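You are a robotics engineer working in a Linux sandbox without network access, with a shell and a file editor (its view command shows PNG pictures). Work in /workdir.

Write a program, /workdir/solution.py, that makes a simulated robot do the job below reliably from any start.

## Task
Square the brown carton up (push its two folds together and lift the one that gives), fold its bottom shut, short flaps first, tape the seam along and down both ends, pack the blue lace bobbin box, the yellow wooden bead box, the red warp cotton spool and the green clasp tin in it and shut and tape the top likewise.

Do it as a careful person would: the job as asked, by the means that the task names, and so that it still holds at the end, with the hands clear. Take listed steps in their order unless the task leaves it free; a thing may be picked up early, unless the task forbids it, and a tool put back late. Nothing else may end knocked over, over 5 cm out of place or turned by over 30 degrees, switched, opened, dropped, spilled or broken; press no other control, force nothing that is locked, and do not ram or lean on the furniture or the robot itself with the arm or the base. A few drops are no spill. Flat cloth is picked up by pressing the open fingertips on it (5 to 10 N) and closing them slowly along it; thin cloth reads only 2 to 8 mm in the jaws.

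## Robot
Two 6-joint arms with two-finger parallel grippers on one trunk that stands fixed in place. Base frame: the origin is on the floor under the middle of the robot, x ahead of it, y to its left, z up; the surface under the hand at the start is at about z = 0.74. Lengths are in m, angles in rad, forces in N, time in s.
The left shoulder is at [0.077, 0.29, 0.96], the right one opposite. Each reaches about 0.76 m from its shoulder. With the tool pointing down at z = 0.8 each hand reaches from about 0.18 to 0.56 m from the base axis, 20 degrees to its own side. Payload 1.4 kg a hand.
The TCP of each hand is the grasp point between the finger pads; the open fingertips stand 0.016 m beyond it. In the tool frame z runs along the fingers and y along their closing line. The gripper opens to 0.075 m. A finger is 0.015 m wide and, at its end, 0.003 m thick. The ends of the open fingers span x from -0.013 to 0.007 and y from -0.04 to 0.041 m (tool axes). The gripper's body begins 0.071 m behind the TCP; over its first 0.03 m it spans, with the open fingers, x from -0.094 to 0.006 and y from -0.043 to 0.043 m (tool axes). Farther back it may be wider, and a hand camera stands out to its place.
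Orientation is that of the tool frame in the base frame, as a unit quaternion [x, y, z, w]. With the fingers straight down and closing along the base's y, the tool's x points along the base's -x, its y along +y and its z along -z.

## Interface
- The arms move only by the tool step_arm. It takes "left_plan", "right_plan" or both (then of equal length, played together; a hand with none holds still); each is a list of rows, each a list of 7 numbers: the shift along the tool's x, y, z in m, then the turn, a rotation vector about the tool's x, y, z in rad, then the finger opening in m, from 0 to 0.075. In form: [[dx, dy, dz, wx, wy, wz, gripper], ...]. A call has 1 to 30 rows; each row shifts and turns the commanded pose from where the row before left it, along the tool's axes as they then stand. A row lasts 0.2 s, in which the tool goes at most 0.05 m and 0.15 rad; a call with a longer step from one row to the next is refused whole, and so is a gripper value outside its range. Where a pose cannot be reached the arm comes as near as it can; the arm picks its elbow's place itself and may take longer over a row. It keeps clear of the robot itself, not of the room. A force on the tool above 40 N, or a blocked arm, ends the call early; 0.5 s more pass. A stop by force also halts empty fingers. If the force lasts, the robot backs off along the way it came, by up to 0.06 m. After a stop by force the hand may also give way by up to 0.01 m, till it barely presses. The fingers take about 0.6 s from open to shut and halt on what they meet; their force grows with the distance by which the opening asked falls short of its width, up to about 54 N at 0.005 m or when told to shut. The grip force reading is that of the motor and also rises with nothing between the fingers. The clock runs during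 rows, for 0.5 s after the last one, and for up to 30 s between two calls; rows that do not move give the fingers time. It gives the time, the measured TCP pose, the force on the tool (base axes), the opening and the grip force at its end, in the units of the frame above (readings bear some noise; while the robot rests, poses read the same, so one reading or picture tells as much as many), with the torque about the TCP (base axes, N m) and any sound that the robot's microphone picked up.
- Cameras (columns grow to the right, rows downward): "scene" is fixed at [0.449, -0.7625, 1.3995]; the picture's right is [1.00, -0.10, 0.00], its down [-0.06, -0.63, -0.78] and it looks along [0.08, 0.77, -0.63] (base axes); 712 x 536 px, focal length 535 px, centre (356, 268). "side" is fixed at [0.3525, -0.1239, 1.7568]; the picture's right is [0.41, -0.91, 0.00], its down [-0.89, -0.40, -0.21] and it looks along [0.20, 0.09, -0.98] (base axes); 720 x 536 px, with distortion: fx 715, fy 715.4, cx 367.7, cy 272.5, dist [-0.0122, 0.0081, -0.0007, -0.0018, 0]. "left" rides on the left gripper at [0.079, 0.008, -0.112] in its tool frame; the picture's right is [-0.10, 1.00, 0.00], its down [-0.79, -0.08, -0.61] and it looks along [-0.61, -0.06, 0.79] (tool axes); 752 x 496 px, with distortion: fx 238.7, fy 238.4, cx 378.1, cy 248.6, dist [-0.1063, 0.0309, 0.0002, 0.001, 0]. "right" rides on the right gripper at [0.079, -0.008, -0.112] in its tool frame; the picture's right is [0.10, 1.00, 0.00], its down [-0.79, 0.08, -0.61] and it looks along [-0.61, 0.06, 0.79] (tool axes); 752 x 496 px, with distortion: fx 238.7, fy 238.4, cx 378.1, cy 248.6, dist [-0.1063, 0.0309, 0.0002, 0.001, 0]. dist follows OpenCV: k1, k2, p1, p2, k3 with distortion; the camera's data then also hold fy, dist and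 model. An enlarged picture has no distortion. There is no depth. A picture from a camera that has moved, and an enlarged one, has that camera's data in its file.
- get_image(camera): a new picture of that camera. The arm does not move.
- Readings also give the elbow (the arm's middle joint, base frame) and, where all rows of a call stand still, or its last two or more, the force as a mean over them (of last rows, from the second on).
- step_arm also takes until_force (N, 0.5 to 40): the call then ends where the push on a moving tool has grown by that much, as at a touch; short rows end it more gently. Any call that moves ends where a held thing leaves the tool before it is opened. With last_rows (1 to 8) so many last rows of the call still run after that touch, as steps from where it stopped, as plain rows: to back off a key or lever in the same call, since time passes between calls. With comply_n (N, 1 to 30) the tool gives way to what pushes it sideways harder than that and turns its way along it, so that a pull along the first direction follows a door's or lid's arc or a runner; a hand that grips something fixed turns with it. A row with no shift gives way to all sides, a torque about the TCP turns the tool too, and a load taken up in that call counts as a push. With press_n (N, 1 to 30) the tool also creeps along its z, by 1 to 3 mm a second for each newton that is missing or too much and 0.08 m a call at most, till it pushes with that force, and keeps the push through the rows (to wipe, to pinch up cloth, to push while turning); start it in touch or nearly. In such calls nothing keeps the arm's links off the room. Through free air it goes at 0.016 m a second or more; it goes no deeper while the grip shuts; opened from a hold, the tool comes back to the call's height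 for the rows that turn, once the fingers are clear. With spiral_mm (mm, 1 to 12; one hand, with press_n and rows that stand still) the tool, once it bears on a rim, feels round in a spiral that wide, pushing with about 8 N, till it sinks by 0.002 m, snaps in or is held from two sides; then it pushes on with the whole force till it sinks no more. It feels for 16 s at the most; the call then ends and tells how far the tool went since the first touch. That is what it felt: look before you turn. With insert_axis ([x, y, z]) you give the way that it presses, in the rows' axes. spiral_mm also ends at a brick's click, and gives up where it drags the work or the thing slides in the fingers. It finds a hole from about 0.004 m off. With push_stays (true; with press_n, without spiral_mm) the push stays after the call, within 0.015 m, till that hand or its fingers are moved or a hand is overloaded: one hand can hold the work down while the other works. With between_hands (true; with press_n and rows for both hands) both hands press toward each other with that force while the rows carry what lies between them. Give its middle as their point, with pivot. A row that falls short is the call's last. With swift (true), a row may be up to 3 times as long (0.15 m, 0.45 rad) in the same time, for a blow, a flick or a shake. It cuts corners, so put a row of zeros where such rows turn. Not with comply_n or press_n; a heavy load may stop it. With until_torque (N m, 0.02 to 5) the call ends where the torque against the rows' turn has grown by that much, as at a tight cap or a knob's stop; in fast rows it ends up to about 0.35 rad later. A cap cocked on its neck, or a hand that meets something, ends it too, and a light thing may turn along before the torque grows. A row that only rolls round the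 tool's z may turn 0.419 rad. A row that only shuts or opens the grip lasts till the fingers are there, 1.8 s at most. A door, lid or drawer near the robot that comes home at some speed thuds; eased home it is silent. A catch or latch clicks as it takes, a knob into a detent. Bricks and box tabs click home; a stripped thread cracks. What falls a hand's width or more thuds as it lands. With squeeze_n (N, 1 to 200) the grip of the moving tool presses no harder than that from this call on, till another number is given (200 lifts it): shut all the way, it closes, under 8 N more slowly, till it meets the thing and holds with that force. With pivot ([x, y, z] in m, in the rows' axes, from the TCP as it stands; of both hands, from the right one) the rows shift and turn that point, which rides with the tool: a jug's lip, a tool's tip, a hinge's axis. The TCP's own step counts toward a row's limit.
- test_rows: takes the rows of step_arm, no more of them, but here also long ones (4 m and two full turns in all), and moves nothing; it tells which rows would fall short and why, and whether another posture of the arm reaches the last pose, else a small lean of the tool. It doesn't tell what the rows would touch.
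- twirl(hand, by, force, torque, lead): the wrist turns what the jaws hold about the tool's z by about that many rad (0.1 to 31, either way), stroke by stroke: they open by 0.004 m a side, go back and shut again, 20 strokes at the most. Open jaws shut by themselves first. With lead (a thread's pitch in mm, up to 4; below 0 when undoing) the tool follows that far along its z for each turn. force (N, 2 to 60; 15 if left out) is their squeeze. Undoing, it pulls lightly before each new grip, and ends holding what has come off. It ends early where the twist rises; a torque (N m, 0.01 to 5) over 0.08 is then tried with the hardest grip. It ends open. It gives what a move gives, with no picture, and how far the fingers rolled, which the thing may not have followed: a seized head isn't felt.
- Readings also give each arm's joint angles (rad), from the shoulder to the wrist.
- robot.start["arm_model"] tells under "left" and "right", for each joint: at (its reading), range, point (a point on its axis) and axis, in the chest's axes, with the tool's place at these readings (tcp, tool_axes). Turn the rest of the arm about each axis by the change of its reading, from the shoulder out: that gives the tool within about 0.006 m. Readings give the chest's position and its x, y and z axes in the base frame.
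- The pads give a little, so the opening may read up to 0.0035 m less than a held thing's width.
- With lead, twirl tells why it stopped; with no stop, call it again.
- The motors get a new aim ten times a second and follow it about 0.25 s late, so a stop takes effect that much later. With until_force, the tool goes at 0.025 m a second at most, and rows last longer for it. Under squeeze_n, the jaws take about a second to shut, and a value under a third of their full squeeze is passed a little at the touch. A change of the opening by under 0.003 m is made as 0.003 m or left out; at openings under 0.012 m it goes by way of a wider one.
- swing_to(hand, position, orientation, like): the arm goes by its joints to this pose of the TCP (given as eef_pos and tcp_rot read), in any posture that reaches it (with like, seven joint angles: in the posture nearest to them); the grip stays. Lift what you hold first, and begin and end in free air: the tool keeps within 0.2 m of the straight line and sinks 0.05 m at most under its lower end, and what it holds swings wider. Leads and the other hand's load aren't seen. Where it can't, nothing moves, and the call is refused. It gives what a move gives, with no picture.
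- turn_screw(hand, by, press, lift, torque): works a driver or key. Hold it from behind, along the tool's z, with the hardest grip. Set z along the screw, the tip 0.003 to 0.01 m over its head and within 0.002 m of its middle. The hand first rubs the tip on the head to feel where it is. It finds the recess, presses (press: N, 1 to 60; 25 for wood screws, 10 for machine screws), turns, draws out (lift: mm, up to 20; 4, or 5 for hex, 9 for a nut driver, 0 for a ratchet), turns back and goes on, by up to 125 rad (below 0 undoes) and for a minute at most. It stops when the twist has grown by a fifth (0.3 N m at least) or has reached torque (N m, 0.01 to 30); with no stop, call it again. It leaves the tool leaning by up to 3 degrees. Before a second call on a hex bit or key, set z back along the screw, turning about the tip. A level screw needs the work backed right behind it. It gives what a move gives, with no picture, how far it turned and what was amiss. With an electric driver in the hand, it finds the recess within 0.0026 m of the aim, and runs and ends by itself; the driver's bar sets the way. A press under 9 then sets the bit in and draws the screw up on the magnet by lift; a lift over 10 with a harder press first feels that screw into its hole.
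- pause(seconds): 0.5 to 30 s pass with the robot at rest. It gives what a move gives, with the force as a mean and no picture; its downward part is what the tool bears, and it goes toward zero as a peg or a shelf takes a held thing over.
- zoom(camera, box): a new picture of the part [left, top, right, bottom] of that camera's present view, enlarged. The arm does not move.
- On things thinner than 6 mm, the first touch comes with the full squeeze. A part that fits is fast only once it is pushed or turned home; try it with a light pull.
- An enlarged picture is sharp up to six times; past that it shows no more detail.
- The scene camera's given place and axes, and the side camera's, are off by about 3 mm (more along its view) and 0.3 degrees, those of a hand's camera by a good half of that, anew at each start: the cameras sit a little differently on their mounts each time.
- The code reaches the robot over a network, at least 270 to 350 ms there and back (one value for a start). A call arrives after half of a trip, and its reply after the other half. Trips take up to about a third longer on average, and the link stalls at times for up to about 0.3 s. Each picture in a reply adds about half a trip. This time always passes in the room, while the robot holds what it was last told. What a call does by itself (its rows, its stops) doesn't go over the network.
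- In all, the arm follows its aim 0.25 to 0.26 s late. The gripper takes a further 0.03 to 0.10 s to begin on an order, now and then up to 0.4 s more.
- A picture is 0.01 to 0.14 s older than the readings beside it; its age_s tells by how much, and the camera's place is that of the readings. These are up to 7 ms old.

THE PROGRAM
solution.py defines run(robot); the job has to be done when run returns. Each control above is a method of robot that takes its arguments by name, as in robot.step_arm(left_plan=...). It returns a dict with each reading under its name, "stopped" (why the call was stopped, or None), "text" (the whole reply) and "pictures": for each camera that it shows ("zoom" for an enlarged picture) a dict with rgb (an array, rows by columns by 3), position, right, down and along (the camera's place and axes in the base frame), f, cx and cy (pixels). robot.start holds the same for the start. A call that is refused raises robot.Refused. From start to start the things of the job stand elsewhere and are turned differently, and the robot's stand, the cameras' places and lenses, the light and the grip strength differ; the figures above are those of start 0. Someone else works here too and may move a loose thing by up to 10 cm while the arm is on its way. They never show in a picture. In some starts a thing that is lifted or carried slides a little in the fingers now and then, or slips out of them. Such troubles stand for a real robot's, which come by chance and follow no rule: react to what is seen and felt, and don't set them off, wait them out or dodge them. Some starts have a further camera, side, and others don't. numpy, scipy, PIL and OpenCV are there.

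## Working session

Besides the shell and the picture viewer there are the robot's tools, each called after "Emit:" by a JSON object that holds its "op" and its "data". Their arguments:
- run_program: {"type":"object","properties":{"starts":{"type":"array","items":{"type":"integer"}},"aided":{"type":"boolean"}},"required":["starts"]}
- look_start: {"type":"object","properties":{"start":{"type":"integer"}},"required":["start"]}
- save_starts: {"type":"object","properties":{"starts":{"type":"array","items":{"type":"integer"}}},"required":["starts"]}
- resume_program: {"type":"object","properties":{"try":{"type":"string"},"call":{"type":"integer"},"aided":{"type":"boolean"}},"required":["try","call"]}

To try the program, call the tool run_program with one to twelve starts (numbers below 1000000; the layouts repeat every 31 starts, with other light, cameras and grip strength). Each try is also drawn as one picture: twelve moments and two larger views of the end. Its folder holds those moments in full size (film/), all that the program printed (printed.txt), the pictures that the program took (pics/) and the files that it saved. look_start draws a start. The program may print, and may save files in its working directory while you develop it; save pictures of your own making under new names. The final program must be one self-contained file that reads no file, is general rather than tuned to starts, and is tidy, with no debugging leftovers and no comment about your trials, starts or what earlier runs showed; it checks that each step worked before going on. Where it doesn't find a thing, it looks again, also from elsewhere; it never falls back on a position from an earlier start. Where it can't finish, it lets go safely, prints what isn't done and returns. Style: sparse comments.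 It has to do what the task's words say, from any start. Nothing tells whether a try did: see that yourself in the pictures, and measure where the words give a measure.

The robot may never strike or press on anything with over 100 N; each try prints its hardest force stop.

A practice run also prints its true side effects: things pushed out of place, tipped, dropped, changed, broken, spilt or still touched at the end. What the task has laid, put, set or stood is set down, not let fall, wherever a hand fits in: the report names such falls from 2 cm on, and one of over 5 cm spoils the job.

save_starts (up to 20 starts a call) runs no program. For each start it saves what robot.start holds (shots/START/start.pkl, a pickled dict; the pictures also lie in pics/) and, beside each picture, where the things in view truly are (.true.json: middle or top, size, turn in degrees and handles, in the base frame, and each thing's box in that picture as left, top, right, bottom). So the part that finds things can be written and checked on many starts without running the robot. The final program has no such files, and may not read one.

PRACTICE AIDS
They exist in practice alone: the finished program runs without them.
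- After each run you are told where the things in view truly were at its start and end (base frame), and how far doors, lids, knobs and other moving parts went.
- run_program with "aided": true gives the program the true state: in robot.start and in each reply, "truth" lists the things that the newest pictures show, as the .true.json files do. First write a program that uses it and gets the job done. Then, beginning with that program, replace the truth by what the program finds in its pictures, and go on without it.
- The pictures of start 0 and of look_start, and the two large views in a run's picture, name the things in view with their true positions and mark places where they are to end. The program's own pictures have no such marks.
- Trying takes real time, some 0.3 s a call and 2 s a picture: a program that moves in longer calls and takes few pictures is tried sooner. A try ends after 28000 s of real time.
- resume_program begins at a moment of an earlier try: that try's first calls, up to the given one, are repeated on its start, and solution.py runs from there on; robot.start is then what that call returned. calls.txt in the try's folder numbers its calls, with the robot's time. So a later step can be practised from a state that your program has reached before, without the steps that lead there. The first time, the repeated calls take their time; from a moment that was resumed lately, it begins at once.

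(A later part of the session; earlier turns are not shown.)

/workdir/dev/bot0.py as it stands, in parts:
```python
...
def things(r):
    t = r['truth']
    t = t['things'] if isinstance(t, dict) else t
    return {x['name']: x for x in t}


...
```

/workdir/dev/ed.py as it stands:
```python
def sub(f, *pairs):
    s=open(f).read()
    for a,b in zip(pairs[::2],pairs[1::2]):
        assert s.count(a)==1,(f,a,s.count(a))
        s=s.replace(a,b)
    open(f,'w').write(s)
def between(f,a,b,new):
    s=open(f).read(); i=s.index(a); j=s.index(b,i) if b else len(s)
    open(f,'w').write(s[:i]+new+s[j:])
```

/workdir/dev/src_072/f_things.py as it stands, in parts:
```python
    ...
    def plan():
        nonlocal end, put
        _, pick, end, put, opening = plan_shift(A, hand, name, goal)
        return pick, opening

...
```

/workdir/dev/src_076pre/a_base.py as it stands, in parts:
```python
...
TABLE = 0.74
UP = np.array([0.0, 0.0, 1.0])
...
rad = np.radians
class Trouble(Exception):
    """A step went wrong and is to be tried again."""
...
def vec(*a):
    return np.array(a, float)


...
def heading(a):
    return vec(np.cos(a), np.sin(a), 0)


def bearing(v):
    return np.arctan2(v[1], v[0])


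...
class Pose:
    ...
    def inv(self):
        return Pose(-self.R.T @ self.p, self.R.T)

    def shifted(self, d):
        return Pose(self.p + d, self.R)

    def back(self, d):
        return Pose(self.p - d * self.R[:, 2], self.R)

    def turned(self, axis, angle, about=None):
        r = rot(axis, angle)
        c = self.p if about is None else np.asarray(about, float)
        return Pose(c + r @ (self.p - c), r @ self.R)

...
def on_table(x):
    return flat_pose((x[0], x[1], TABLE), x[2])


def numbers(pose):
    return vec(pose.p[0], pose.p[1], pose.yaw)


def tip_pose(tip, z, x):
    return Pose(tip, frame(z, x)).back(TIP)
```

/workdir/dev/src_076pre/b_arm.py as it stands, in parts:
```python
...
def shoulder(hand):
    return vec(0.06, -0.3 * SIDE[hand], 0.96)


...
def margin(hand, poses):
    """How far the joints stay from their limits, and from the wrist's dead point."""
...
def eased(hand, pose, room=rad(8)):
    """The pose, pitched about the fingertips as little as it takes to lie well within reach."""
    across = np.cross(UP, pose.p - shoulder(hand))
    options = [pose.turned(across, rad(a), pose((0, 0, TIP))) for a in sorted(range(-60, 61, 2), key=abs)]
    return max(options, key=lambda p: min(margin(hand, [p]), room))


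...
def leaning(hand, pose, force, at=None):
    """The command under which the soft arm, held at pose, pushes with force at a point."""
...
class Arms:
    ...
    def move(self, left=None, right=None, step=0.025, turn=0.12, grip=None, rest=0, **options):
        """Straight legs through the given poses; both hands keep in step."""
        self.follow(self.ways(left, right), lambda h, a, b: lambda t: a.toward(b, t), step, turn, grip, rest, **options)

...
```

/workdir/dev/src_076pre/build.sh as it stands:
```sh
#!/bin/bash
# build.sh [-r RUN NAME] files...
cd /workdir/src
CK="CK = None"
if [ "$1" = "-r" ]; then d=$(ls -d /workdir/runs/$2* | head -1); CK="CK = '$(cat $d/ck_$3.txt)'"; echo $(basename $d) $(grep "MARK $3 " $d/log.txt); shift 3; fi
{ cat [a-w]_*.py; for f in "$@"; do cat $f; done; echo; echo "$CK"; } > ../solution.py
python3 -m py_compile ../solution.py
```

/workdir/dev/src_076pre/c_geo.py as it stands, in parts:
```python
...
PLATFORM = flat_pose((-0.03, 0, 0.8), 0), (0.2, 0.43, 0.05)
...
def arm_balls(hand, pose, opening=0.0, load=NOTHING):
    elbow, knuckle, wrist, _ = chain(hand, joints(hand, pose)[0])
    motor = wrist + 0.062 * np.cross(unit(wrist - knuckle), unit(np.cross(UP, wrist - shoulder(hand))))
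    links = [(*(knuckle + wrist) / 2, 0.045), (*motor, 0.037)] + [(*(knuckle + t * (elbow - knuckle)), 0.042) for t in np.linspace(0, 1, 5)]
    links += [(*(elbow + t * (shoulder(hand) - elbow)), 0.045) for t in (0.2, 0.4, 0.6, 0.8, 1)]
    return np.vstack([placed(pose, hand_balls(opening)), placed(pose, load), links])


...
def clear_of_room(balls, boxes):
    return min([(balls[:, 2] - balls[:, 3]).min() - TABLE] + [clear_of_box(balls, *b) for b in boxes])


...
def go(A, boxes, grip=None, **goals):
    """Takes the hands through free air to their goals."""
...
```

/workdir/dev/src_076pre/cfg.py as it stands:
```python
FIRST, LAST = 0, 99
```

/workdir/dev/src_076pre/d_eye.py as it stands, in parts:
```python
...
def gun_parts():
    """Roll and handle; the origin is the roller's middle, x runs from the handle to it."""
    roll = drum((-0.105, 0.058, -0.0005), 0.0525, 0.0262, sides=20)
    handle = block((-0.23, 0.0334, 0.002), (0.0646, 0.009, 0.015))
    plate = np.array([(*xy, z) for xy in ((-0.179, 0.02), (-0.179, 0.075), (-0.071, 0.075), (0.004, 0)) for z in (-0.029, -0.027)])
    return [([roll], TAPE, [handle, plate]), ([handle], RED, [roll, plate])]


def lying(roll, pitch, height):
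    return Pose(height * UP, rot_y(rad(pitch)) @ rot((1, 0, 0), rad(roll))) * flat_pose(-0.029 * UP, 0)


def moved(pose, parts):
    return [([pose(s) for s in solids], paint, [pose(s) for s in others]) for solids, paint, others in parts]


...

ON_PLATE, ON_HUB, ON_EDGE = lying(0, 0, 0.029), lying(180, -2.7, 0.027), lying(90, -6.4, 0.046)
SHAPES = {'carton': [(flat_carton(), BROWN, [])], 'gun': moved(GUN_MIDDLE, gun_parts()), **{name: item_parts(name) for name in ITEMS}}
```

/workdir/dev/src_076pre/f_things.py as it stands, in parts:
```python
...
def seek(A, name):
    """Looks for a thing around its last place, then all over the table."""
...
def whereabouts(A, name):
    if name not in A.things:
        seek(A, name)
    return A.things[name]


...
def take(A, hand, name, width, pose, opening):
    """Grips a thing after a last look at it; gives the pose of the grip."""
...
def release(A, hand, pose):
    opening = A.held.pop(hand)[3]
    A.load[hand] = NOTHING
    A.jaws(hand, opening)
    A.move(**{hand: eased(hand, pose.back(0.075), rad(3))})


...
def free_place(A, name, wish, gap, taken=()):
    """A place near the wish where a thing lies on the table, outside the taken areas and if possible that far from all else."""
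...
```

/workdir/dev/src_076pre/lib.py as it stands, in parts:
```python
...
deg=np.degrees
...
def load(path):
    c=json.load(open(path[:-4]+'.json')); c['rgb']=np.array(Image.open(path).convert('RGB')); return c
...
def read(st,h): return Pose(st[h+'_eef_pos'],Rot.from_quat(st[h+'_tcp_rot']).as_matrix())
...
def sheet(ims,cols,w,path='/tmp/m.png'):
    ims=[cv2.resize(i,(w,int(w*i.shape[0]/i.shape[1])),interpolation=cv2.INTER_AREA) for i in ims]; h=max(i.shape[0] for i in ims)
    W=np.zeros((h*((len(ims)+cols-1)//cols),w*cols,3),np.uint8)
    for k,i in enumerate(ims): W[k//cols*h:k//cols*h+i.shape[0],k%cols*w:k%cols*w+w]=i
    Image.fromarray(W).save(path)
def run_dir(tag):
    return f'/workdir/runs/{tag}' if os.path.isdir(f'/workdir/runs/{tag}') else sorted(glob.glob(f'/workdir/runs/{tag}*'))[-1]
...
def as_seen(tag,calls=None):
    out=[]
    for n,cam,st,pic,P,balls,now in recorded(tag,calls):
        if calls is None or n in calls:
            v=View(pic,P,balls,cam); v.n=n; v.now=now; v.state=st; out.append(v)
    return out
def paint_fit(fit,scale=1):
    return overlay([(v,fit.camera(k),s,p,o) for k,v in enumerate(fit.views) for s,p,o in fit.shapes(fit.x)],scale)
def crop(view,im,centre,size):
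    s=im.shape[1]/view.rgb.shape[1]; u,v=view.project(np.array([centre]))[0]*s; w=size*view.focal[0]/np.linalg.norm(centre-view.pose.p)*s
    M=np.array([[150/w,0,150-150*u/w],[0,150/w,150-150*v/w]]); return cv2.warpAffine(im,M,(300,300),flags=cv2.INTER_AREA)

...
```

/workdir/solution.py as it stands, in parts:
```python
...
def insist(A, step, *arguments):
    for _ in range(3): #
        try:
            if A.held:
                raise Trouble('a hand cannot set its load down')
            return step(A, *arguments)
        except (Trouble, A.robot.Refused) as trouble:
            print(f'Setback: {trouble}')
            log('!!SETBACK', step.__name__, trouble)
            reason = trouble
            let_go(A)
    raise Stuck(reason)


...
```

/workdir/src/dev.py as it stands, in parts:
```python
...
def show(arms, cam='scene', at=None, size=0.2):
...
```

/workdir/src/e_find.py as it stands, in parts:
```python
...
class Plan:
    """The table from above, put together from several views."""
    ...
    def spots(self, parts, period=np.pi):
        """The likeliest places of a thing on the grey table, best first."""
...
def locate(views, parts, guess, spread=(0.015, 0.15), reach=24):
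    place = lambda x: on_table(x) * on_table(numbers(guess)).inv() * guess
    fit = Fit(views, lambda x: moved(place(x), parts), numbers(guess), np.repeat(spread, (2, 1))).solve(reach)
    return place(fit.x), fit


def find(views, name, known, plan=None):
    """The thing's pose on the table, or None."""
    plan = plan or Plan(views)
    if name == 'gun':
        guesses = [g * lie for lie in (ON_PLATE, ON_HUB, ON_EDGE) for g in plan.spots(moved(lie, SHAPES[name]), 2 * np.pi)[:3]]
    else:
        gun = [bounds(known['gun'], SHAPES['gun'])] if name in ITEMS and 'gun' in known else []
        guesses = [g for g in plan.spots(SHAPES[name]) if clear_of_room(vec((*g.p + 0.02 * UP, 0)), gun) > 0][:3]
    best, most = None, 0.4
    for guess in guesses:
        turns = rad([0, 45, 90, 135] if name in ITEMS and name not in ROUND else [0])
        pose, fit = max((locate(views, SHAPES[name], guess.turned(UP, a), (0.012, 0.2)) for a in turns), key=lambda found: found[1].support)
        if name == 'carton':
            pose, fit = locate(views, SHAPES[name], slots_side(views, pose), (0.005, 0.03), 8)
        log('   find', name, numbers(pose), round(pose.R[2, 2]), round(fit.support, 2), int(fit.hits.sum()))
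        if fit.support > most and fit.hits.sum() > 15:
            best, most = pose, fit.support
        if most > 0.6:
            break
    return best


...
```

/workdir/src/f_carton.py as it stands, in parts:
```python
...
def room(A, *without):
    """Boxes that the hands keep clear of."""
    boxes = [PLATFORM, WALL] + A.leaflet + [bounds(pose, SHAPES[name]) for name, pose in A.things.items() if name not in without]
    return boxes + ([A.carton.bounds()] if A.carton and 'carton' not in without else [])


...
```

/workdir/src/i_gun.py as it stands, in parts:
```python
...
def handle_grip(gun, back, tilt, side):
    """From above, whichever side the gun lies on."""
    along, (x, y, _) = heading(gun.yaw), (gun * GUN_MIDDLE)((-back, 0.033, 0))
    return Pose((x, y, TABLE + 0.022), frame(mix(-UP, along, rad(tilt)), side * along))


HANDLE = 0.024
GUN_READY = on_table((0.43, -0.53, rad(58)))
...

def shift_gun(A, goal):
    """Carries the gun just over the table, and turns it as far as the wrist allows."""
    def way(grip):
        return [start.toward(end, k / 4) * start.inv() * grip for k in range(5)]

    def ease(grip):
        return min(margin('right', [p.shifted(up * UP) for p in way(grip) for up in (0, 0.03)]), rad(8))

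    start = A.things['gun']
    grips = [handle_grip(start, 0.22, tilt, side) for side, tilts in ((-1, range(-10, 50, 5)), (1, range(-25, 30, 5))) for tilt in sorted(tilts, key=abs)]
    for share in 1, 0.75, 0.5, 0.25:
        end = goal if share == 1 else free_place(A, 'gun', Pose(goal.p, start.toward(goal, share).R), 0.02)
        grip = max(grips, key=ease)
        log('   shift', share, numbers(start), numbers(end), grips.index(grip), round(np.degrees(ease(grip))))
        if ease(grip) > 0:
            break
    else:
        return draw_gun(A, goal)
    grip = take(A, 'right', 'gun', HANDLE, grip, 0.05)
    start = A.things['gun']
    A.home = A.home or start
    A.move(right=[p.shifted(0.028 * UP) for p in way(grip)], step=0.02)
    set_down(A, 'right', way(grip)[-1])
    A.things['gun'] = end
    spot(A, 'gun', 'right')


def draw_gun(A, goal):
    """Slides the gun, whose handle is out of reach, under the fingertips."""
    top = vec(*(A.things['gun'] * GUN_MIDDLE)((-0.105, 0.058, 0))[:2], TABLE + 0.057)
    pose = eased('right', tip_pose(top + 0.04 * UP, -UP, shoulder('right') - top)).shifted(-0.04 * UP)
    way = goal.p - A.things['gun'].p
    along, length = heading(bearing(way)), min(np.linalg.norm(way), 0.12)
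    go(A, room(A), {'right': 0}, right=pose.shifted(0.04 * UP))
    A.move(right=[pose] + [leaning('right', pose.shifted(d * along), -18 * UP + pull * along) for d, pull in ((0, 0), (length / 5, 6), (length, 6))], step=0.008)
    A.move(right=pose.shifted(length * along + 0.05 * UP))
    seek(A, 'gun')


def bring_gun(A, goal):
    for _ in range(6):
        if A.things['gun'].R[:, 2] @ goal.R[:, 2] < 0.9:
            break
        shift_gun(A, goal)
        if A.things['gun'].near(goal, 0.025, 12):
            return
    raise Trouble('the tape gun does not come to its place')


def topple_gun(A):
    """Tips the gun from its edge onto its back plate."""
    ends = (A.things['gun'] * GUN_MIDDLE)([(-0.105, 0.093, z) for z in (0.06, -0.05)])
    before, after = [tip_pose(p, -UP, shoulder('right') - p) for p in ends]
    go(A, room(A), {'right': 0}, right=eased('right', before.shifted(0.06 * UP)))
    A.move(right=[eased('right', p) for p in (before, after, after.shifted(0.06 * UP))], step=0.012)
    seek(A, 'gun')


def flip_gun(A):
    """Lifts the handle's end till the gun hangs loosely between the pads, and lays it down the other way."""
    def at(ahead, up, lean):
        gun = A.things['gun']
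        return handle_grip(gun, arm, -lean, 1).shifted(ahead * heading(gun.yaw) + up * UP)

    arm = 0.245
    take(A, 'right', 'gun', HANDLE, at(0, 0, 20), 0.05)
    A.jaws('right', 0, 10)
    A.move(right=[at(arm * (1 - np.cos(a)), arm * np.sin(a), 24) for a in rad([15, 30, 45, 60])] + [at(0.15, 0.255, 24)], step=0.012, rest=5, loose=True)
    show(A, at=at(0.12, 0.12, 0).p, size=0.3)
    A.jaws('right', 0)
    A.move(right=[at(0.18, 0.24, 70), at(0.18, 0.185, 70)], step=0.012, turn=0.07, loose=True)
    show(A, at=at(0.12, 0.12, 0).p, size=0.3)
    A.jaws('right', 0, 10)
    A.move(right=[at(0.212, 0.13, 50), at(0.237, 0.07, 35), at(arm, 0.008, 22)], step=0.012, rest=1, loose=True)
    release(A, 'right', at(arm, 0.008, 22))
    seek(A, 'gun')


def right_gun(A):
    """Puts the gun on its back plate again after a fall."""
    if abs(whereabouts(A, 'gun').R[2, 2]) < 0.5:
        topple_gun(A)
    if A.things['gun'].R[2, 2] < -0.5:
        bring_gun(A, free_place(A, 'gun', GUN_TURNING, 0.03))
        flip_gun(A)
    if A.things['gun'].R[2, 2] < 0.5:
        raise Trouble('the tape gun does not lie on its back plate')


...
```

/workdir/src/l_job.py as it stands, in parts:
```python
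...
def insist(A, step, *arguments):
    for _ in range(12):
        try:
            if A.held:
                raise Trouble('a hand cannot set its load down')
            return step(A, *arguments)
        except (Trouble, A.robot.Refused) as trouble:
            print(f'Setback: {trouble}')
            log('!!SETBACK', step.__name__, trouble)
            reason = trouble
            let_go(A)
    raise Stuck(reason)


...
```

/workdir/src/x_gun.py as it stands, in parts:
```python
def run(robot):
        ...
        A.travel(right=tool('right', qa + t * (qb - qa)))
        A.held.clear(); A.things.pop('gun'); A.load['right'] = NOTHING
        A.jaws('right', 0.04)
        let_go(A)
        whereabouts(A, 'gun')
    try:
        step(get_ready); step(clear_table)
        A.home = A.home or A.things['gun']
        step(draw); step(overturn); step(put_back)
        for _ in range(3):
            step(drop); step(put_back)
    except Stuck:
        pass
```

View /tmp/m.png

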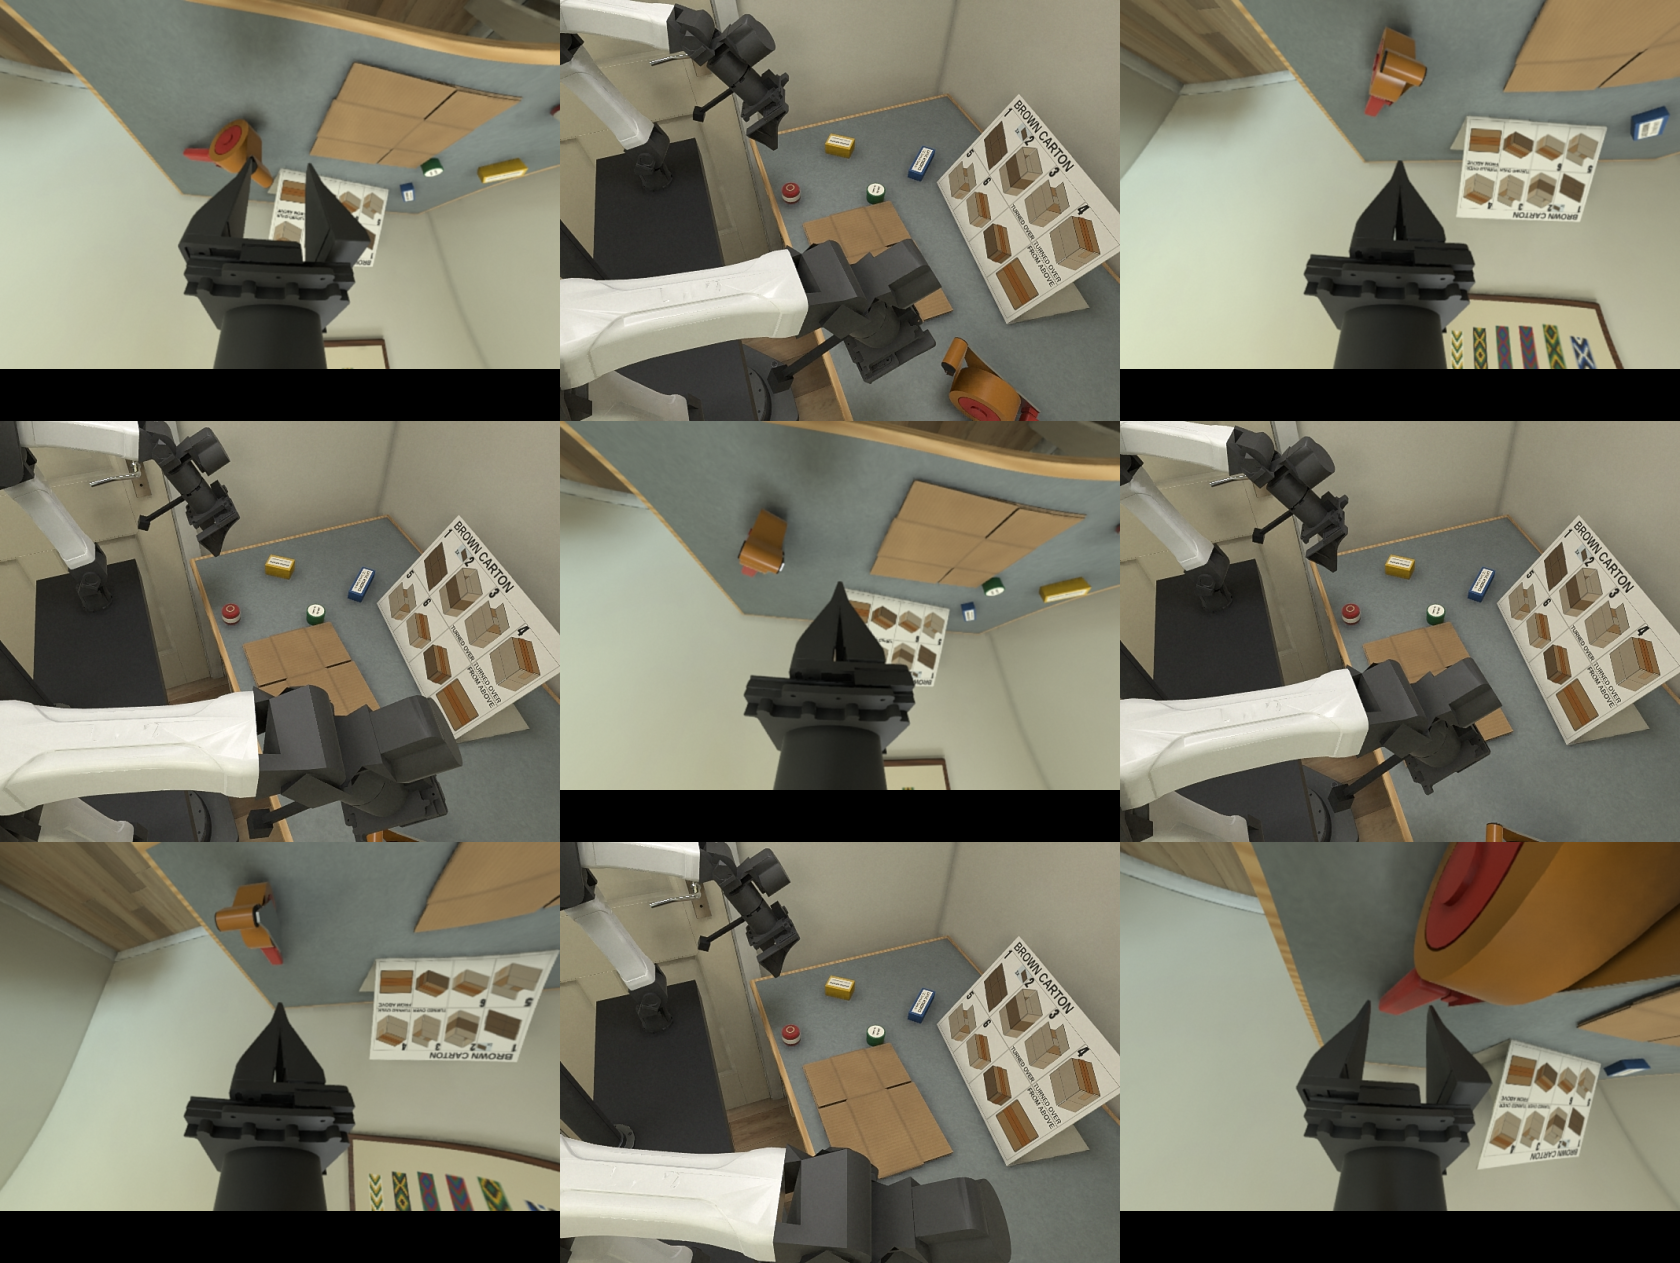

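```bash
cd /workdir/src; cat > /tmp/e1.py <<'EOF'
exec(open('/workdir/dev/ed.py').read())
sub('d_eye.py',"ON_PLATE, ON_HUB, ON_EDGE = lying(0, 0, 0.029), lying(180, -2.7, 0.027), lying(90, -6.4, 0.046)",
"ON_PLATE, ON_HUB, NOSE_DOWN, NOSE_UP = lying(0, 0, 0.029), lying(180, -2.7, 0.027), lying(90, -6.4, 0.046), lying(-90, -19.6, 0.049)")
sub('e_find.py',"""        guesses = [g * lie for lie in (ON_PLATE, ON_HUB, ON_EDGE) for g in plan.spots(moved(lie, SHAPES[name]), 2 * np.pi)[:3]]
""","""        lies = zip((ON_PLATE, ON_HUB, NOSE_UP, NOSE_DOWN), [plan] * 2 + [Plan(views, 0.055)] * 2)
        guesses = [g * lie for lie, seen in lies for g in seen.spots(moved(lie, SHAPES[name]), 2 * np.pi)[:3]]
""")
EOF
python3 /tmp/e1.py; cat > /tmp/t.py <<'EOF'
exec(open('/workdir/src/lib.py').read())
import time
def log(*a):
    if a[0].startswith('   find') and a[4]>0.28: print(*a)
for tag,ns in [('078_start44',range(195,199)),('078_start44',range(204,208)),('078_start44',range(210,214)),('078_start44',range(224,228)),('078_start44',range(231,235)),('075_start42',range(345,362)),('075_start42',range(362,370))]:
    vs=as_seen(tag,ns)[:4]
    if not vs: continue
    t=[v.now.get('red tape gun') for v in vs if v.now.get('red tape gun')]
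    t0=time.time(); p=find(vs,'gun',{})
    print(tag,[v.n for v in vs],t and (t[-1]['centre'],t[-1]['yaw']), p and (p((0,0,0.029)),round(deg(p.yaw)),p.R[2].round(1)),round(time.time()-t0,1))
EOF
python3 /tmp/t.py
```

```text
   find gun [ 0.5796 -0.3985  1.8228] 1 0.32 75
   find gun [ 0.5804 -0.3993  2.2541] -1 0.31 62
   find gun [ 0.5878 -0.383   2.2056] 0 0.67 131
078_start44 [195, 196, 197, 198] ([0.563, -0.402, 0.789], 126.0) (array([ 0.5644, -0.4002,  0.789 ]), 126, array([ 0.3, -0.9,  0. ])) 2.1
   find gun [ 0.5287 -0.4196  2.631 ] 0 0.7 117
078_start44 [204, 205, 206, 207] ([0.513, -0.446, 0.789], 150.0) (array([ 0.5146, -0.4449,  0.789 ]), 151, array([ 0.3, -0.9,  0. ])) 2.1
   find gun [ 0.5282 -0.4673  2.8785] -1 0.36 62
   find gun [ 0.5292 -0.4187  2.6345] 0 0.69 107
078_start44 [210, 211, 212, 213] ([0.513, -0.446, 0.789], 150.0) (array([ 0.5151, -0.4441,  0.789 ]), 151, array([ 0.3, -0.9,  0. ])) 2.1
   find gun [ 0.484  -0.5309 -2.9758] -1 0.42 74
   find gun [ 0.6619 -0.5318  0.1628] -1 0.3 51
   find gun [ 0.4927 -0.4799  3.0166] 0 0.68 112
078_start44 [224, 225, 226, 227] ([0.486, -0.507, 0.789], 171.0) (array([ 0.4891, -0.5087,  0.789 ]), 173, array([ 0.3, -0.9,  0. ])) 2.0
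   find gun [ 0.4892 -0.5292 -3.0076] -1 0.42 73
   find gun [ 0.491  -0.4817  3.0136] 0 0.67 111
078_start44 [231, 232, 233, 234] ([0.486, -0.507, 0.789], 171.0) (array([ 0.4873, -0.5104,  0.789 ]), 173, array([ 0.3, -0.9,  0. ])) 2.0
   find gun [ 0.4907 -0.7158 -1.3793] 1 0.3 17
   find gun [ 0.4844 -0.5886  1.3567] 0 0.4 38
   find gun [ 0.4279 -0.5751  1.374 ] 0 0.42 37
075_start42 [350, 351, 352, 353] [] (array([ 0.4563, -0.5808,  0.786 ]), 79, array([0.1, 1. , 0. ])) 2.3
075_start42 [362, 363, 364, 365] ([0.449, -0.574, 0.786], 79.0) None 2.3
```

```bash
cd /workdir/src; cat > /tmp/t.py <<'EOF'
exec(open('/workdir/src/lib.py').read())
V=pickle.load(open(run_dir('075_start42')+'/views.pkl','rb'))
ns=[v[0] for v in V if 344<v[0]<400 and v[1]=='right']; print(ns)
vs=as_seen('075_start42',ns)
ims=[]
for v in vs:
    res=[]
    for pitch in -12,-9,-6.4,-3,0:
        lie=lying(90,pitch,0.046); g=on_table((0.449,-0.574,rad(79)))*lie
        p,f=locate([v],SHAPES['gun'],g,(0.012,0.1)); res.append((round(f.support,2),int(f.counts.sum())))
        if pitch==-6.4: ims.append(crop(v,paint_fit(f,3)[0],vec(0.449,-0.574,0.79),0.18))
    print(v.n,res)
sheet(ims[:6],3,500)
EOF
python3 /tmp/t.py
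```

```text
[351, 357, 363, 368, 379, 385, 391, 396]
351 [(np.float64(0.0), 0), (np.float64(0.0), 0), (np.float64(0.0), 0), (np.float64(0.0), 0), (np.float64(0.0), 0)]
357 [(np.float64(0.43), 70), (np.float64(0.49), 72), (np.float64(0.5), 69), (np.float64(0.45), 68), (np.float64(0.44), 66)]
363 [(np.float64(0.49), 80), (np.float64(0.54), 84), (np.float64(0.52), 85), (np.float64(0.46), 85), (np.float64(0.43), 86)]
368 [(np.float64(0.0), 0), (np.float64(0.0), 0), (np.float64(0.0), 0), (np.float64(0.0), 0), (np.float64(0.0), 0)]
379 [(np.float64(0.0), 0), (np.float64(0.0), 0), (np.float64(0.0), 0), (np.float64(0.0), 0), (np.float64(0.0), 0)]
385 [(np.float64(0.43), 70), (np.float64(0.49), 71), (np.float64(0.49), 69), (np.float64(0.45), 68), (np.float64(0.43), 66)]
391 [(np.float64(0.5), 77), (np.float64(0.55), 83), (np.float64(0.54), 85), (np.float64(0.47), 83), (np.float64(0.44), 86)]
396 [(np.float64(0.0), 0), (np.float64(0.0), 0), (np.float64(0.0), 0), (np.float64(0.0), 0), (np.float64(0.0), 0)]
```

View /tmp/m.png

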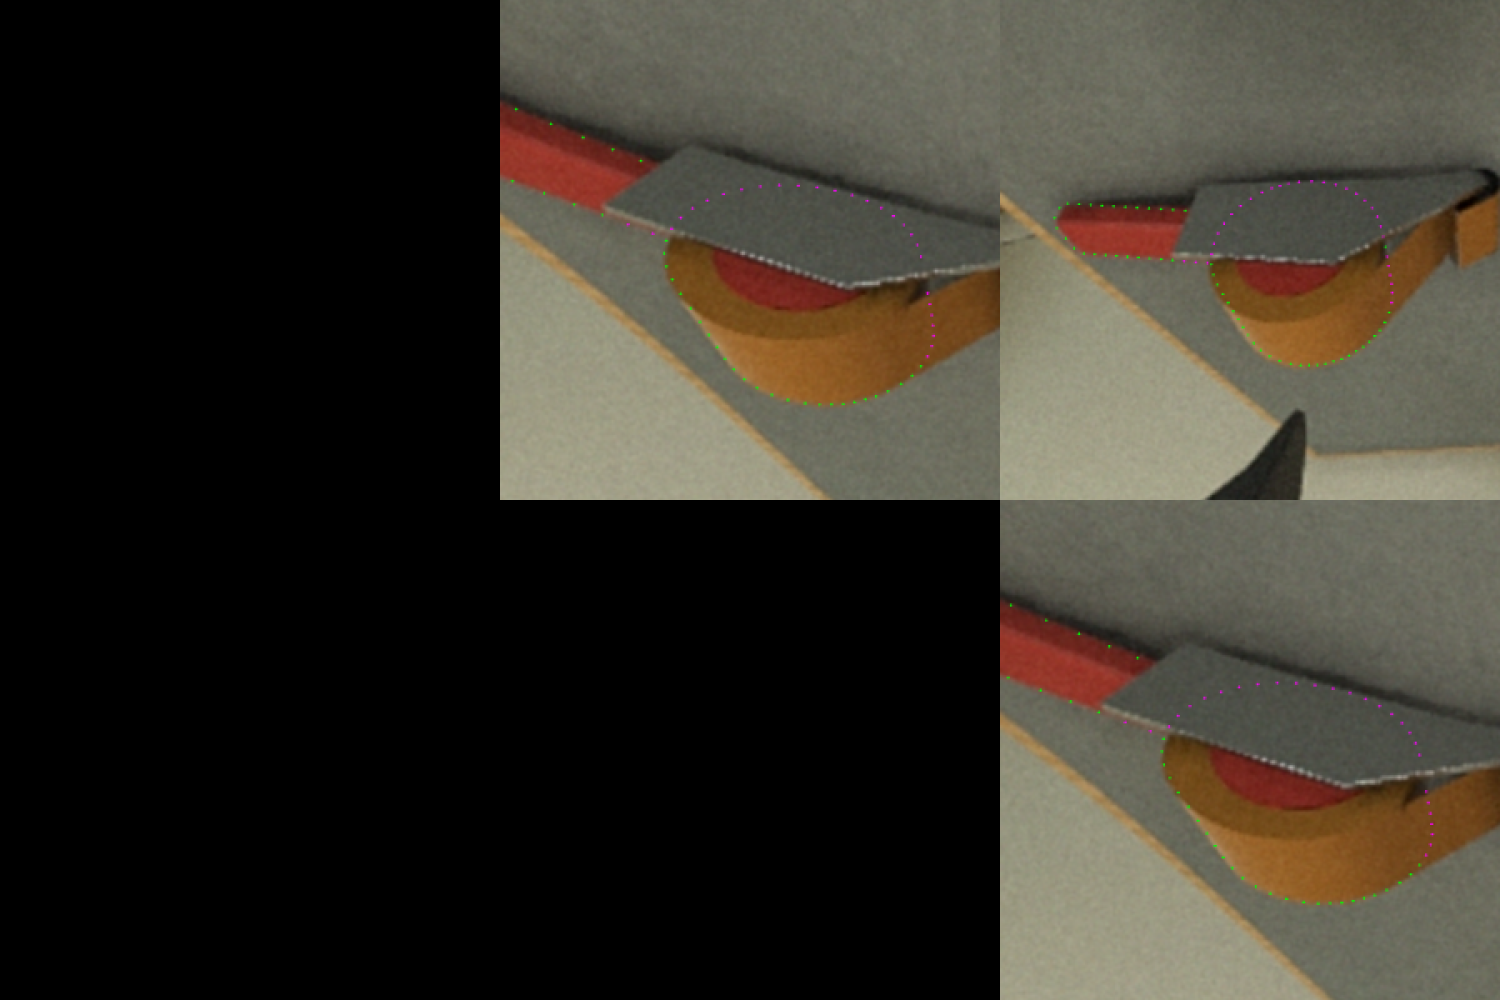

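```bash
cd /workdir/src; cat > /tmp/e1.py <<'EOF'
exec(open('/workdir/dev/ed.py').read())
sub('d_eye.py',"((-0.179, 0.02), (-0.179, 0.075), (-0.071, 0.075), (0.004, 0)) for z in (-0.029, -0.027)","((-0.175, 0.004), (-0.175, 0.075), (-0.071, 0.075), (0.004, 0)) for z in (-0.04, -0.027)",
"lying(90, -6.4, 0.046)","lying(90, -8, 0.046)")
between('i_gun.py','def topple_gun','def flip_gun','''def topple_gun(A):
    """Tips the gun from its edge toward the robot, till it lies down by itself."""
    grip = take(A, 'right', 'gun', HANDLE, handle_grip(A.things['gun'], 0.22, 20, -1), 0.05)
    along = heading(A.things['gun'].yaw)
    edge = vec(*grip.p[:2], TABLE) + 0.028 * np.cross(UP, along)
    way = [grip.turned(along, -a, edge).shifted(0.005 * UP) for a in rad([0, 20, 40, 60])]
    A.move(right=way, turn=0.07, rest=1, loose=True)
    release(A, 'right', way[-1])
    seek(A, 'gun')


''')
sub('i_gun.py',"""    if abs(whereabouts(A, 'gun').R[2, 2]) < 0.5:
        topple_gun(A)
""","""    gun = whereabouts(A, 'gun')
    if on_edge(gun):
        bring_gun(A, free_place(A, 'gun', GUN_READY * on_table(numbers(gun)).inv() * gun, 0.05))
        topple_gun(A)
""",
"""    grips = [handle_grip(start, 0.22, tilt, side) for side, tilts in ((-1, range(-10, 50, 5)), (1, range(-25, 30, 5))) for tilt in sorted(tilts, key=abs)]
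""","""    tilts = (range(20, 50, 5), range(5, 30, 5)) if on_edge(start) else (range(-10, 50, 5), range(-25, 30, 5))
    grips = [handle_grip(start, 0.22, tilt, side) for side, some in zip((-1, 1), tilts) for tilt in sorted(some, key=abs)]
""","return draw_gun(A, goal)","return draw_gun(A)",
"def shift_gun(","""def on_edge(gun):
    return abs(gun.R[2, 2]) < 0.5


def shift_gun(""")
between('i_gun.py','def draw_gun','def bring_gun','''def draw_gun(A):
    """Slides the gun, whose handle is out of reach, nearer under the fingertips."""
    gun = A.things['gun']
    roll = gun(SHAPES['gun'][0][0][0])
    top = vec(*roll.mean(axis=0)[:2], roll[:, 2].max() + 0.002)
    way = free_place(A, 'gun', gun.shifted(0.1 * heading(bearing(vec(0.38, -0.44) - gun.p[:2]))), 0.01).p - gun.p
    pose = eased('right', tip_pose(top + 0.04 * UP, -UP, shoulder('right') - top)).shifted(-0.04 * UP)
    if pose.R[2, 2] > -0.55:
        raise Trouble('the tape gun is out of reach')
    go(A, room(A), {'right': 0}, right=pose.shifted(0.04 * UP))
    A.move(right=[pose] + [leaning('right', pose.shifted(k * way), -18 * UP + pull * heading(bearing(way))) for k, pull in ((0, 0), (0.2, 6), (1, 6))],
           step=0.008)
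    A.move(right=pose.shifted(way + 0.05 * UP))
    seek(A, 'gun')


''')
s=open('i_gun.py').read().replace("    show(A, at=at(0.12, 0.12, 0).p, size=0.3)\n","");open('i_gun.py','w').write(s)
EOF
python3 /tmp/e1.py; cat > /tmp/t.py <<'EOF'
exec(open('/workdir/src/lib.py').read())
import time
def log(*a):
    if a[0].startswith('   find') and a[4]>0.3: print('     ',a[3],a[4],end='')
for tag,ns in [('078_start44',range(195,199)),('078_start44',range(224,228)),('075_start42',range(350,354)),('075_start42',range(356,360)),('075_start42',range(362,366)),('075_start38',range(288,310)),('075_start38',range(296,310)),('075_start44',range(368,390)),('075_start44',range(376,390)),('078_start31',range(36,60))]:
    vs=as_seen(tag,ns)
    k=[i for i,v in enumerate(vs) if v.name=='left'][0]; vs=vs[k:k+4]
    t=[v.now.get('red tape gun') for v in vs if v.now.get('red tape gun')]
    t0=time.time(); p=find(vs,'gun',{})
    print('\n',tag,[v.n for v in vs],t and (t[-1]['centre'],t[-1]['yaw']), p and (p((0,0,0.029)),round(deg(p.yaw)),p.R[2].round(1)),round(time.time()-t0,1))
for lie in NOSE_UP,NOSE_DOWN:
    g=GUN_READY*lie; grip=handle_grip(g,0.22,20,-1); along=heading(g.yaw); edge=vec(*grip.p[:2], TABLE) + 0.028 * np.cross(UP, along)
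    way = [grip.turned(along, -a, edge).shifted(0.005 * UP) for a in rad([0, 20, 40, 60])]
    print([round(deg(margin('right',[p]))) for p in way+[way[-1].back(0.075)]],way[-1].R[:,2],way[-1].p,clear_of_room(arm_balls('right',way[-1],0.05),[PLATFORM]),clear_of_room(arm_balls('right',way[-1].back(0.075),0.05),[PLATFORM]))
EOF
python3 /tmp/t.py
```

```text
      1 0.32      -1 0.34      0 0.74
 078_start44 [195, 196, 197, 198] ([0.563, -0.402, 0.789], 126.0) (array([ 0.5647, -0.4   ,  0.789 ]), 127, array([ 0.3, -0.9,  0. ])) 2.6
      -1 0.46      -1 0.33      0 0.74
 078_start44 [224, 225, 226, 227] ([0.486, -0.507, 0.789], 171.0) (array([ 0.4888, -0.5081,  0.789 ]), 173, array([ 0.3, -0.9,  0. ])) 2.5
      -1 0.31      0 0.4      0 0.44
 075_start42 [350, 351, 352, 353] [] (array([ 0.4558, -0.5806,  0.786 ]), 78, array([0.1, 1. , 0. ])) 3.0
      -1 0.34
 075_start42 [356, 357, 358, 359] [] None 3.0

 075_start42 [362, 363, 364, 365] ([0.449, -0.574, 0.786], 79.0) None 2.9
      1 0.34      1 0.31      1 0.32      -1 0.63
 075_start38 [293, 294, 295, 296] [] (array([ 0.554 , -0.5117,  0.767 ]), 168, array([ 0.,  0., -1.])) 2.5
      1 0.33      1 0.33      1 0.36      -1 0.66
 075_start38 [299, 300, 301, 302] ([0.556, -0.516, 0.767], 169.0) (array([ 0.5554, -0.5108,  0.767 ]), 168, array([ 0.,  0., -1.])) 2.5
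      1 0.35      -1 0.51
 075_start44 [372, 373, 374, 375] [] (array([ 0.6597, -0.4518,  0.767 ]), 169, array([ 0.,  0., -1.])) 3.0
      1 0.37      -1 0.6
 075_start44 [378, 379, 380, 381] ([0.659, -0.458, 0.767], 171.0) (array([ 0.6601, -0.4546,  0.767 ]), 170, array([ 0.,  0., -1.])) 3.1
      1 0.88
 078_start31 [39, 40, 41, 42] ([0.491, -0.505, 0.769], 57.0) (array([ 0.4887, -0.506 ,  0.769 ]), 57, array([0., 0., 1.])) 2.1
[15, 13, 13, 15, 6] [ 0.8714 -0.1412 -0.4698] [ 0.3597 -0.5802  0.7802] 0.007902973010361913 0.04314144628983352
[16, 14, 14, 16, 7] [ 0.8714 -0.1412 -0.4698] [ 0.3621 -0.5763  0.7802] 0.007902973010361913 0.04255623689898223
```

```bash
cd /workdir/src; cat > /tmp/t.py <<'EOF'
exec(open('/workdir/src/lib.py').read())
for tag,ns,lie,true in [('078_start44',range(195,199),NOSE_UP,(0.563,-0.402)),('078_start44',range(204,208),NOSE_UP,(0.513,-0.446)),('078_start44',range(224,228),NOSE_UP,(0.486,-0.507))]+[('075_start42',range(a,a+4),NOSE_DOWN,(0.449,-0.574)) for a in (350,356,362)]:
    vs=as_seen(tag,ns); out=[]
    for h in 0.02,0.035,0.055:
        gs=Plan(vs,h).spots(moved(lie,SHAPES['gun']),2*np.pi)[:3]
        g=min(gs,key=lambda g:np.linalg.norm(g.p[:2]-true))
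        out.append((h,((g.p[:2]-true)*1000).round(),round(deg(g.yaw)),[round(locate(vs,SHAPES['gun'],g*lie,s,r)[1].support,2) for s,r in (((0.012,0.2),24),((0.025,0.2),36))]))
    print(tag,ns[0],*out)
EOF
python3 /tmp/t.py | sed 's/np.float64//g; s/array//g'
```

```text
078_start44 195 (0.02, ([27., 17.]), 114, [(0.73), (0.73)]) (0.035, ([17., 17.]), 114, [(0.74), (0.74)]) (0.055, ([7., 7.]), 126, [(0.74), (0.74)])
078_start44 204 (0.02, ([-3.,  6.]), 150, [(0.71), (0.71)]) (0.035, ([12., -4.]), 150, [(0.71), (0.71)]) (0.055, ([2., 6.]), 156, [(0.71), (0.71)])
078_start44 224 (0.02, ([ 34., -43.]), -162, [(0.33), (0.42)]) (0.035, ([ 29., -33.]), -162, [(0.74), (0.74)]) (0.055, ([ 19., -18.]), -162, [(0.74), (0.75)])
075_start42 350 (0.02, ([ 16., -21.]), 66, [(0.44), (0.44)]) (0.035, ([ 26., -21.]), 84, [(0.44), (0.43)]) (0.055, ([16., -6.]), 78, [(0.44), (0.44)])
075_start42 356 (0.02, ([31., -1.]), 66, [(0.6), (0.6)]) (0.035, ([26.,  9.]), 60, [(0.6), (0.6)]) (0.055, ([16., 54.]), 66, [(0.23), (0.62)])
075_start42 362 (0.02, ([46., 69.]), 96, [(0.26), (0.26)]) (0.035, ([ 51., -56.]), 30, [(0.12), (0.13)]) (0.055, ([ 31., -31.]), 30, [(0.13), (0.14)])
```

```bash
cd /workdir/src; sed -i 's/Plan(views, 0.055)/Plan(views, 0.035)/' e_find.py; sed -i 's/step(draw); step(overturn); step(put_back)/pass/; s/for _ in range(3):/for _ in range(4):/; s/step(drop); step(put_back)/step(drop); step(ready_gun)/' x_gun.py; sed -i 's/    except Stuck:\n        pass//' x_gun.py; sed -i 's/for _ in range(12):/for _ in range(3): #/' l_job.py; ./build.sh dev.py x_gun.py cfg.py; sed -i 's/for _ in range(3): #/for _ in range(12):/' l_job.py
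```

```text
(no output)
```

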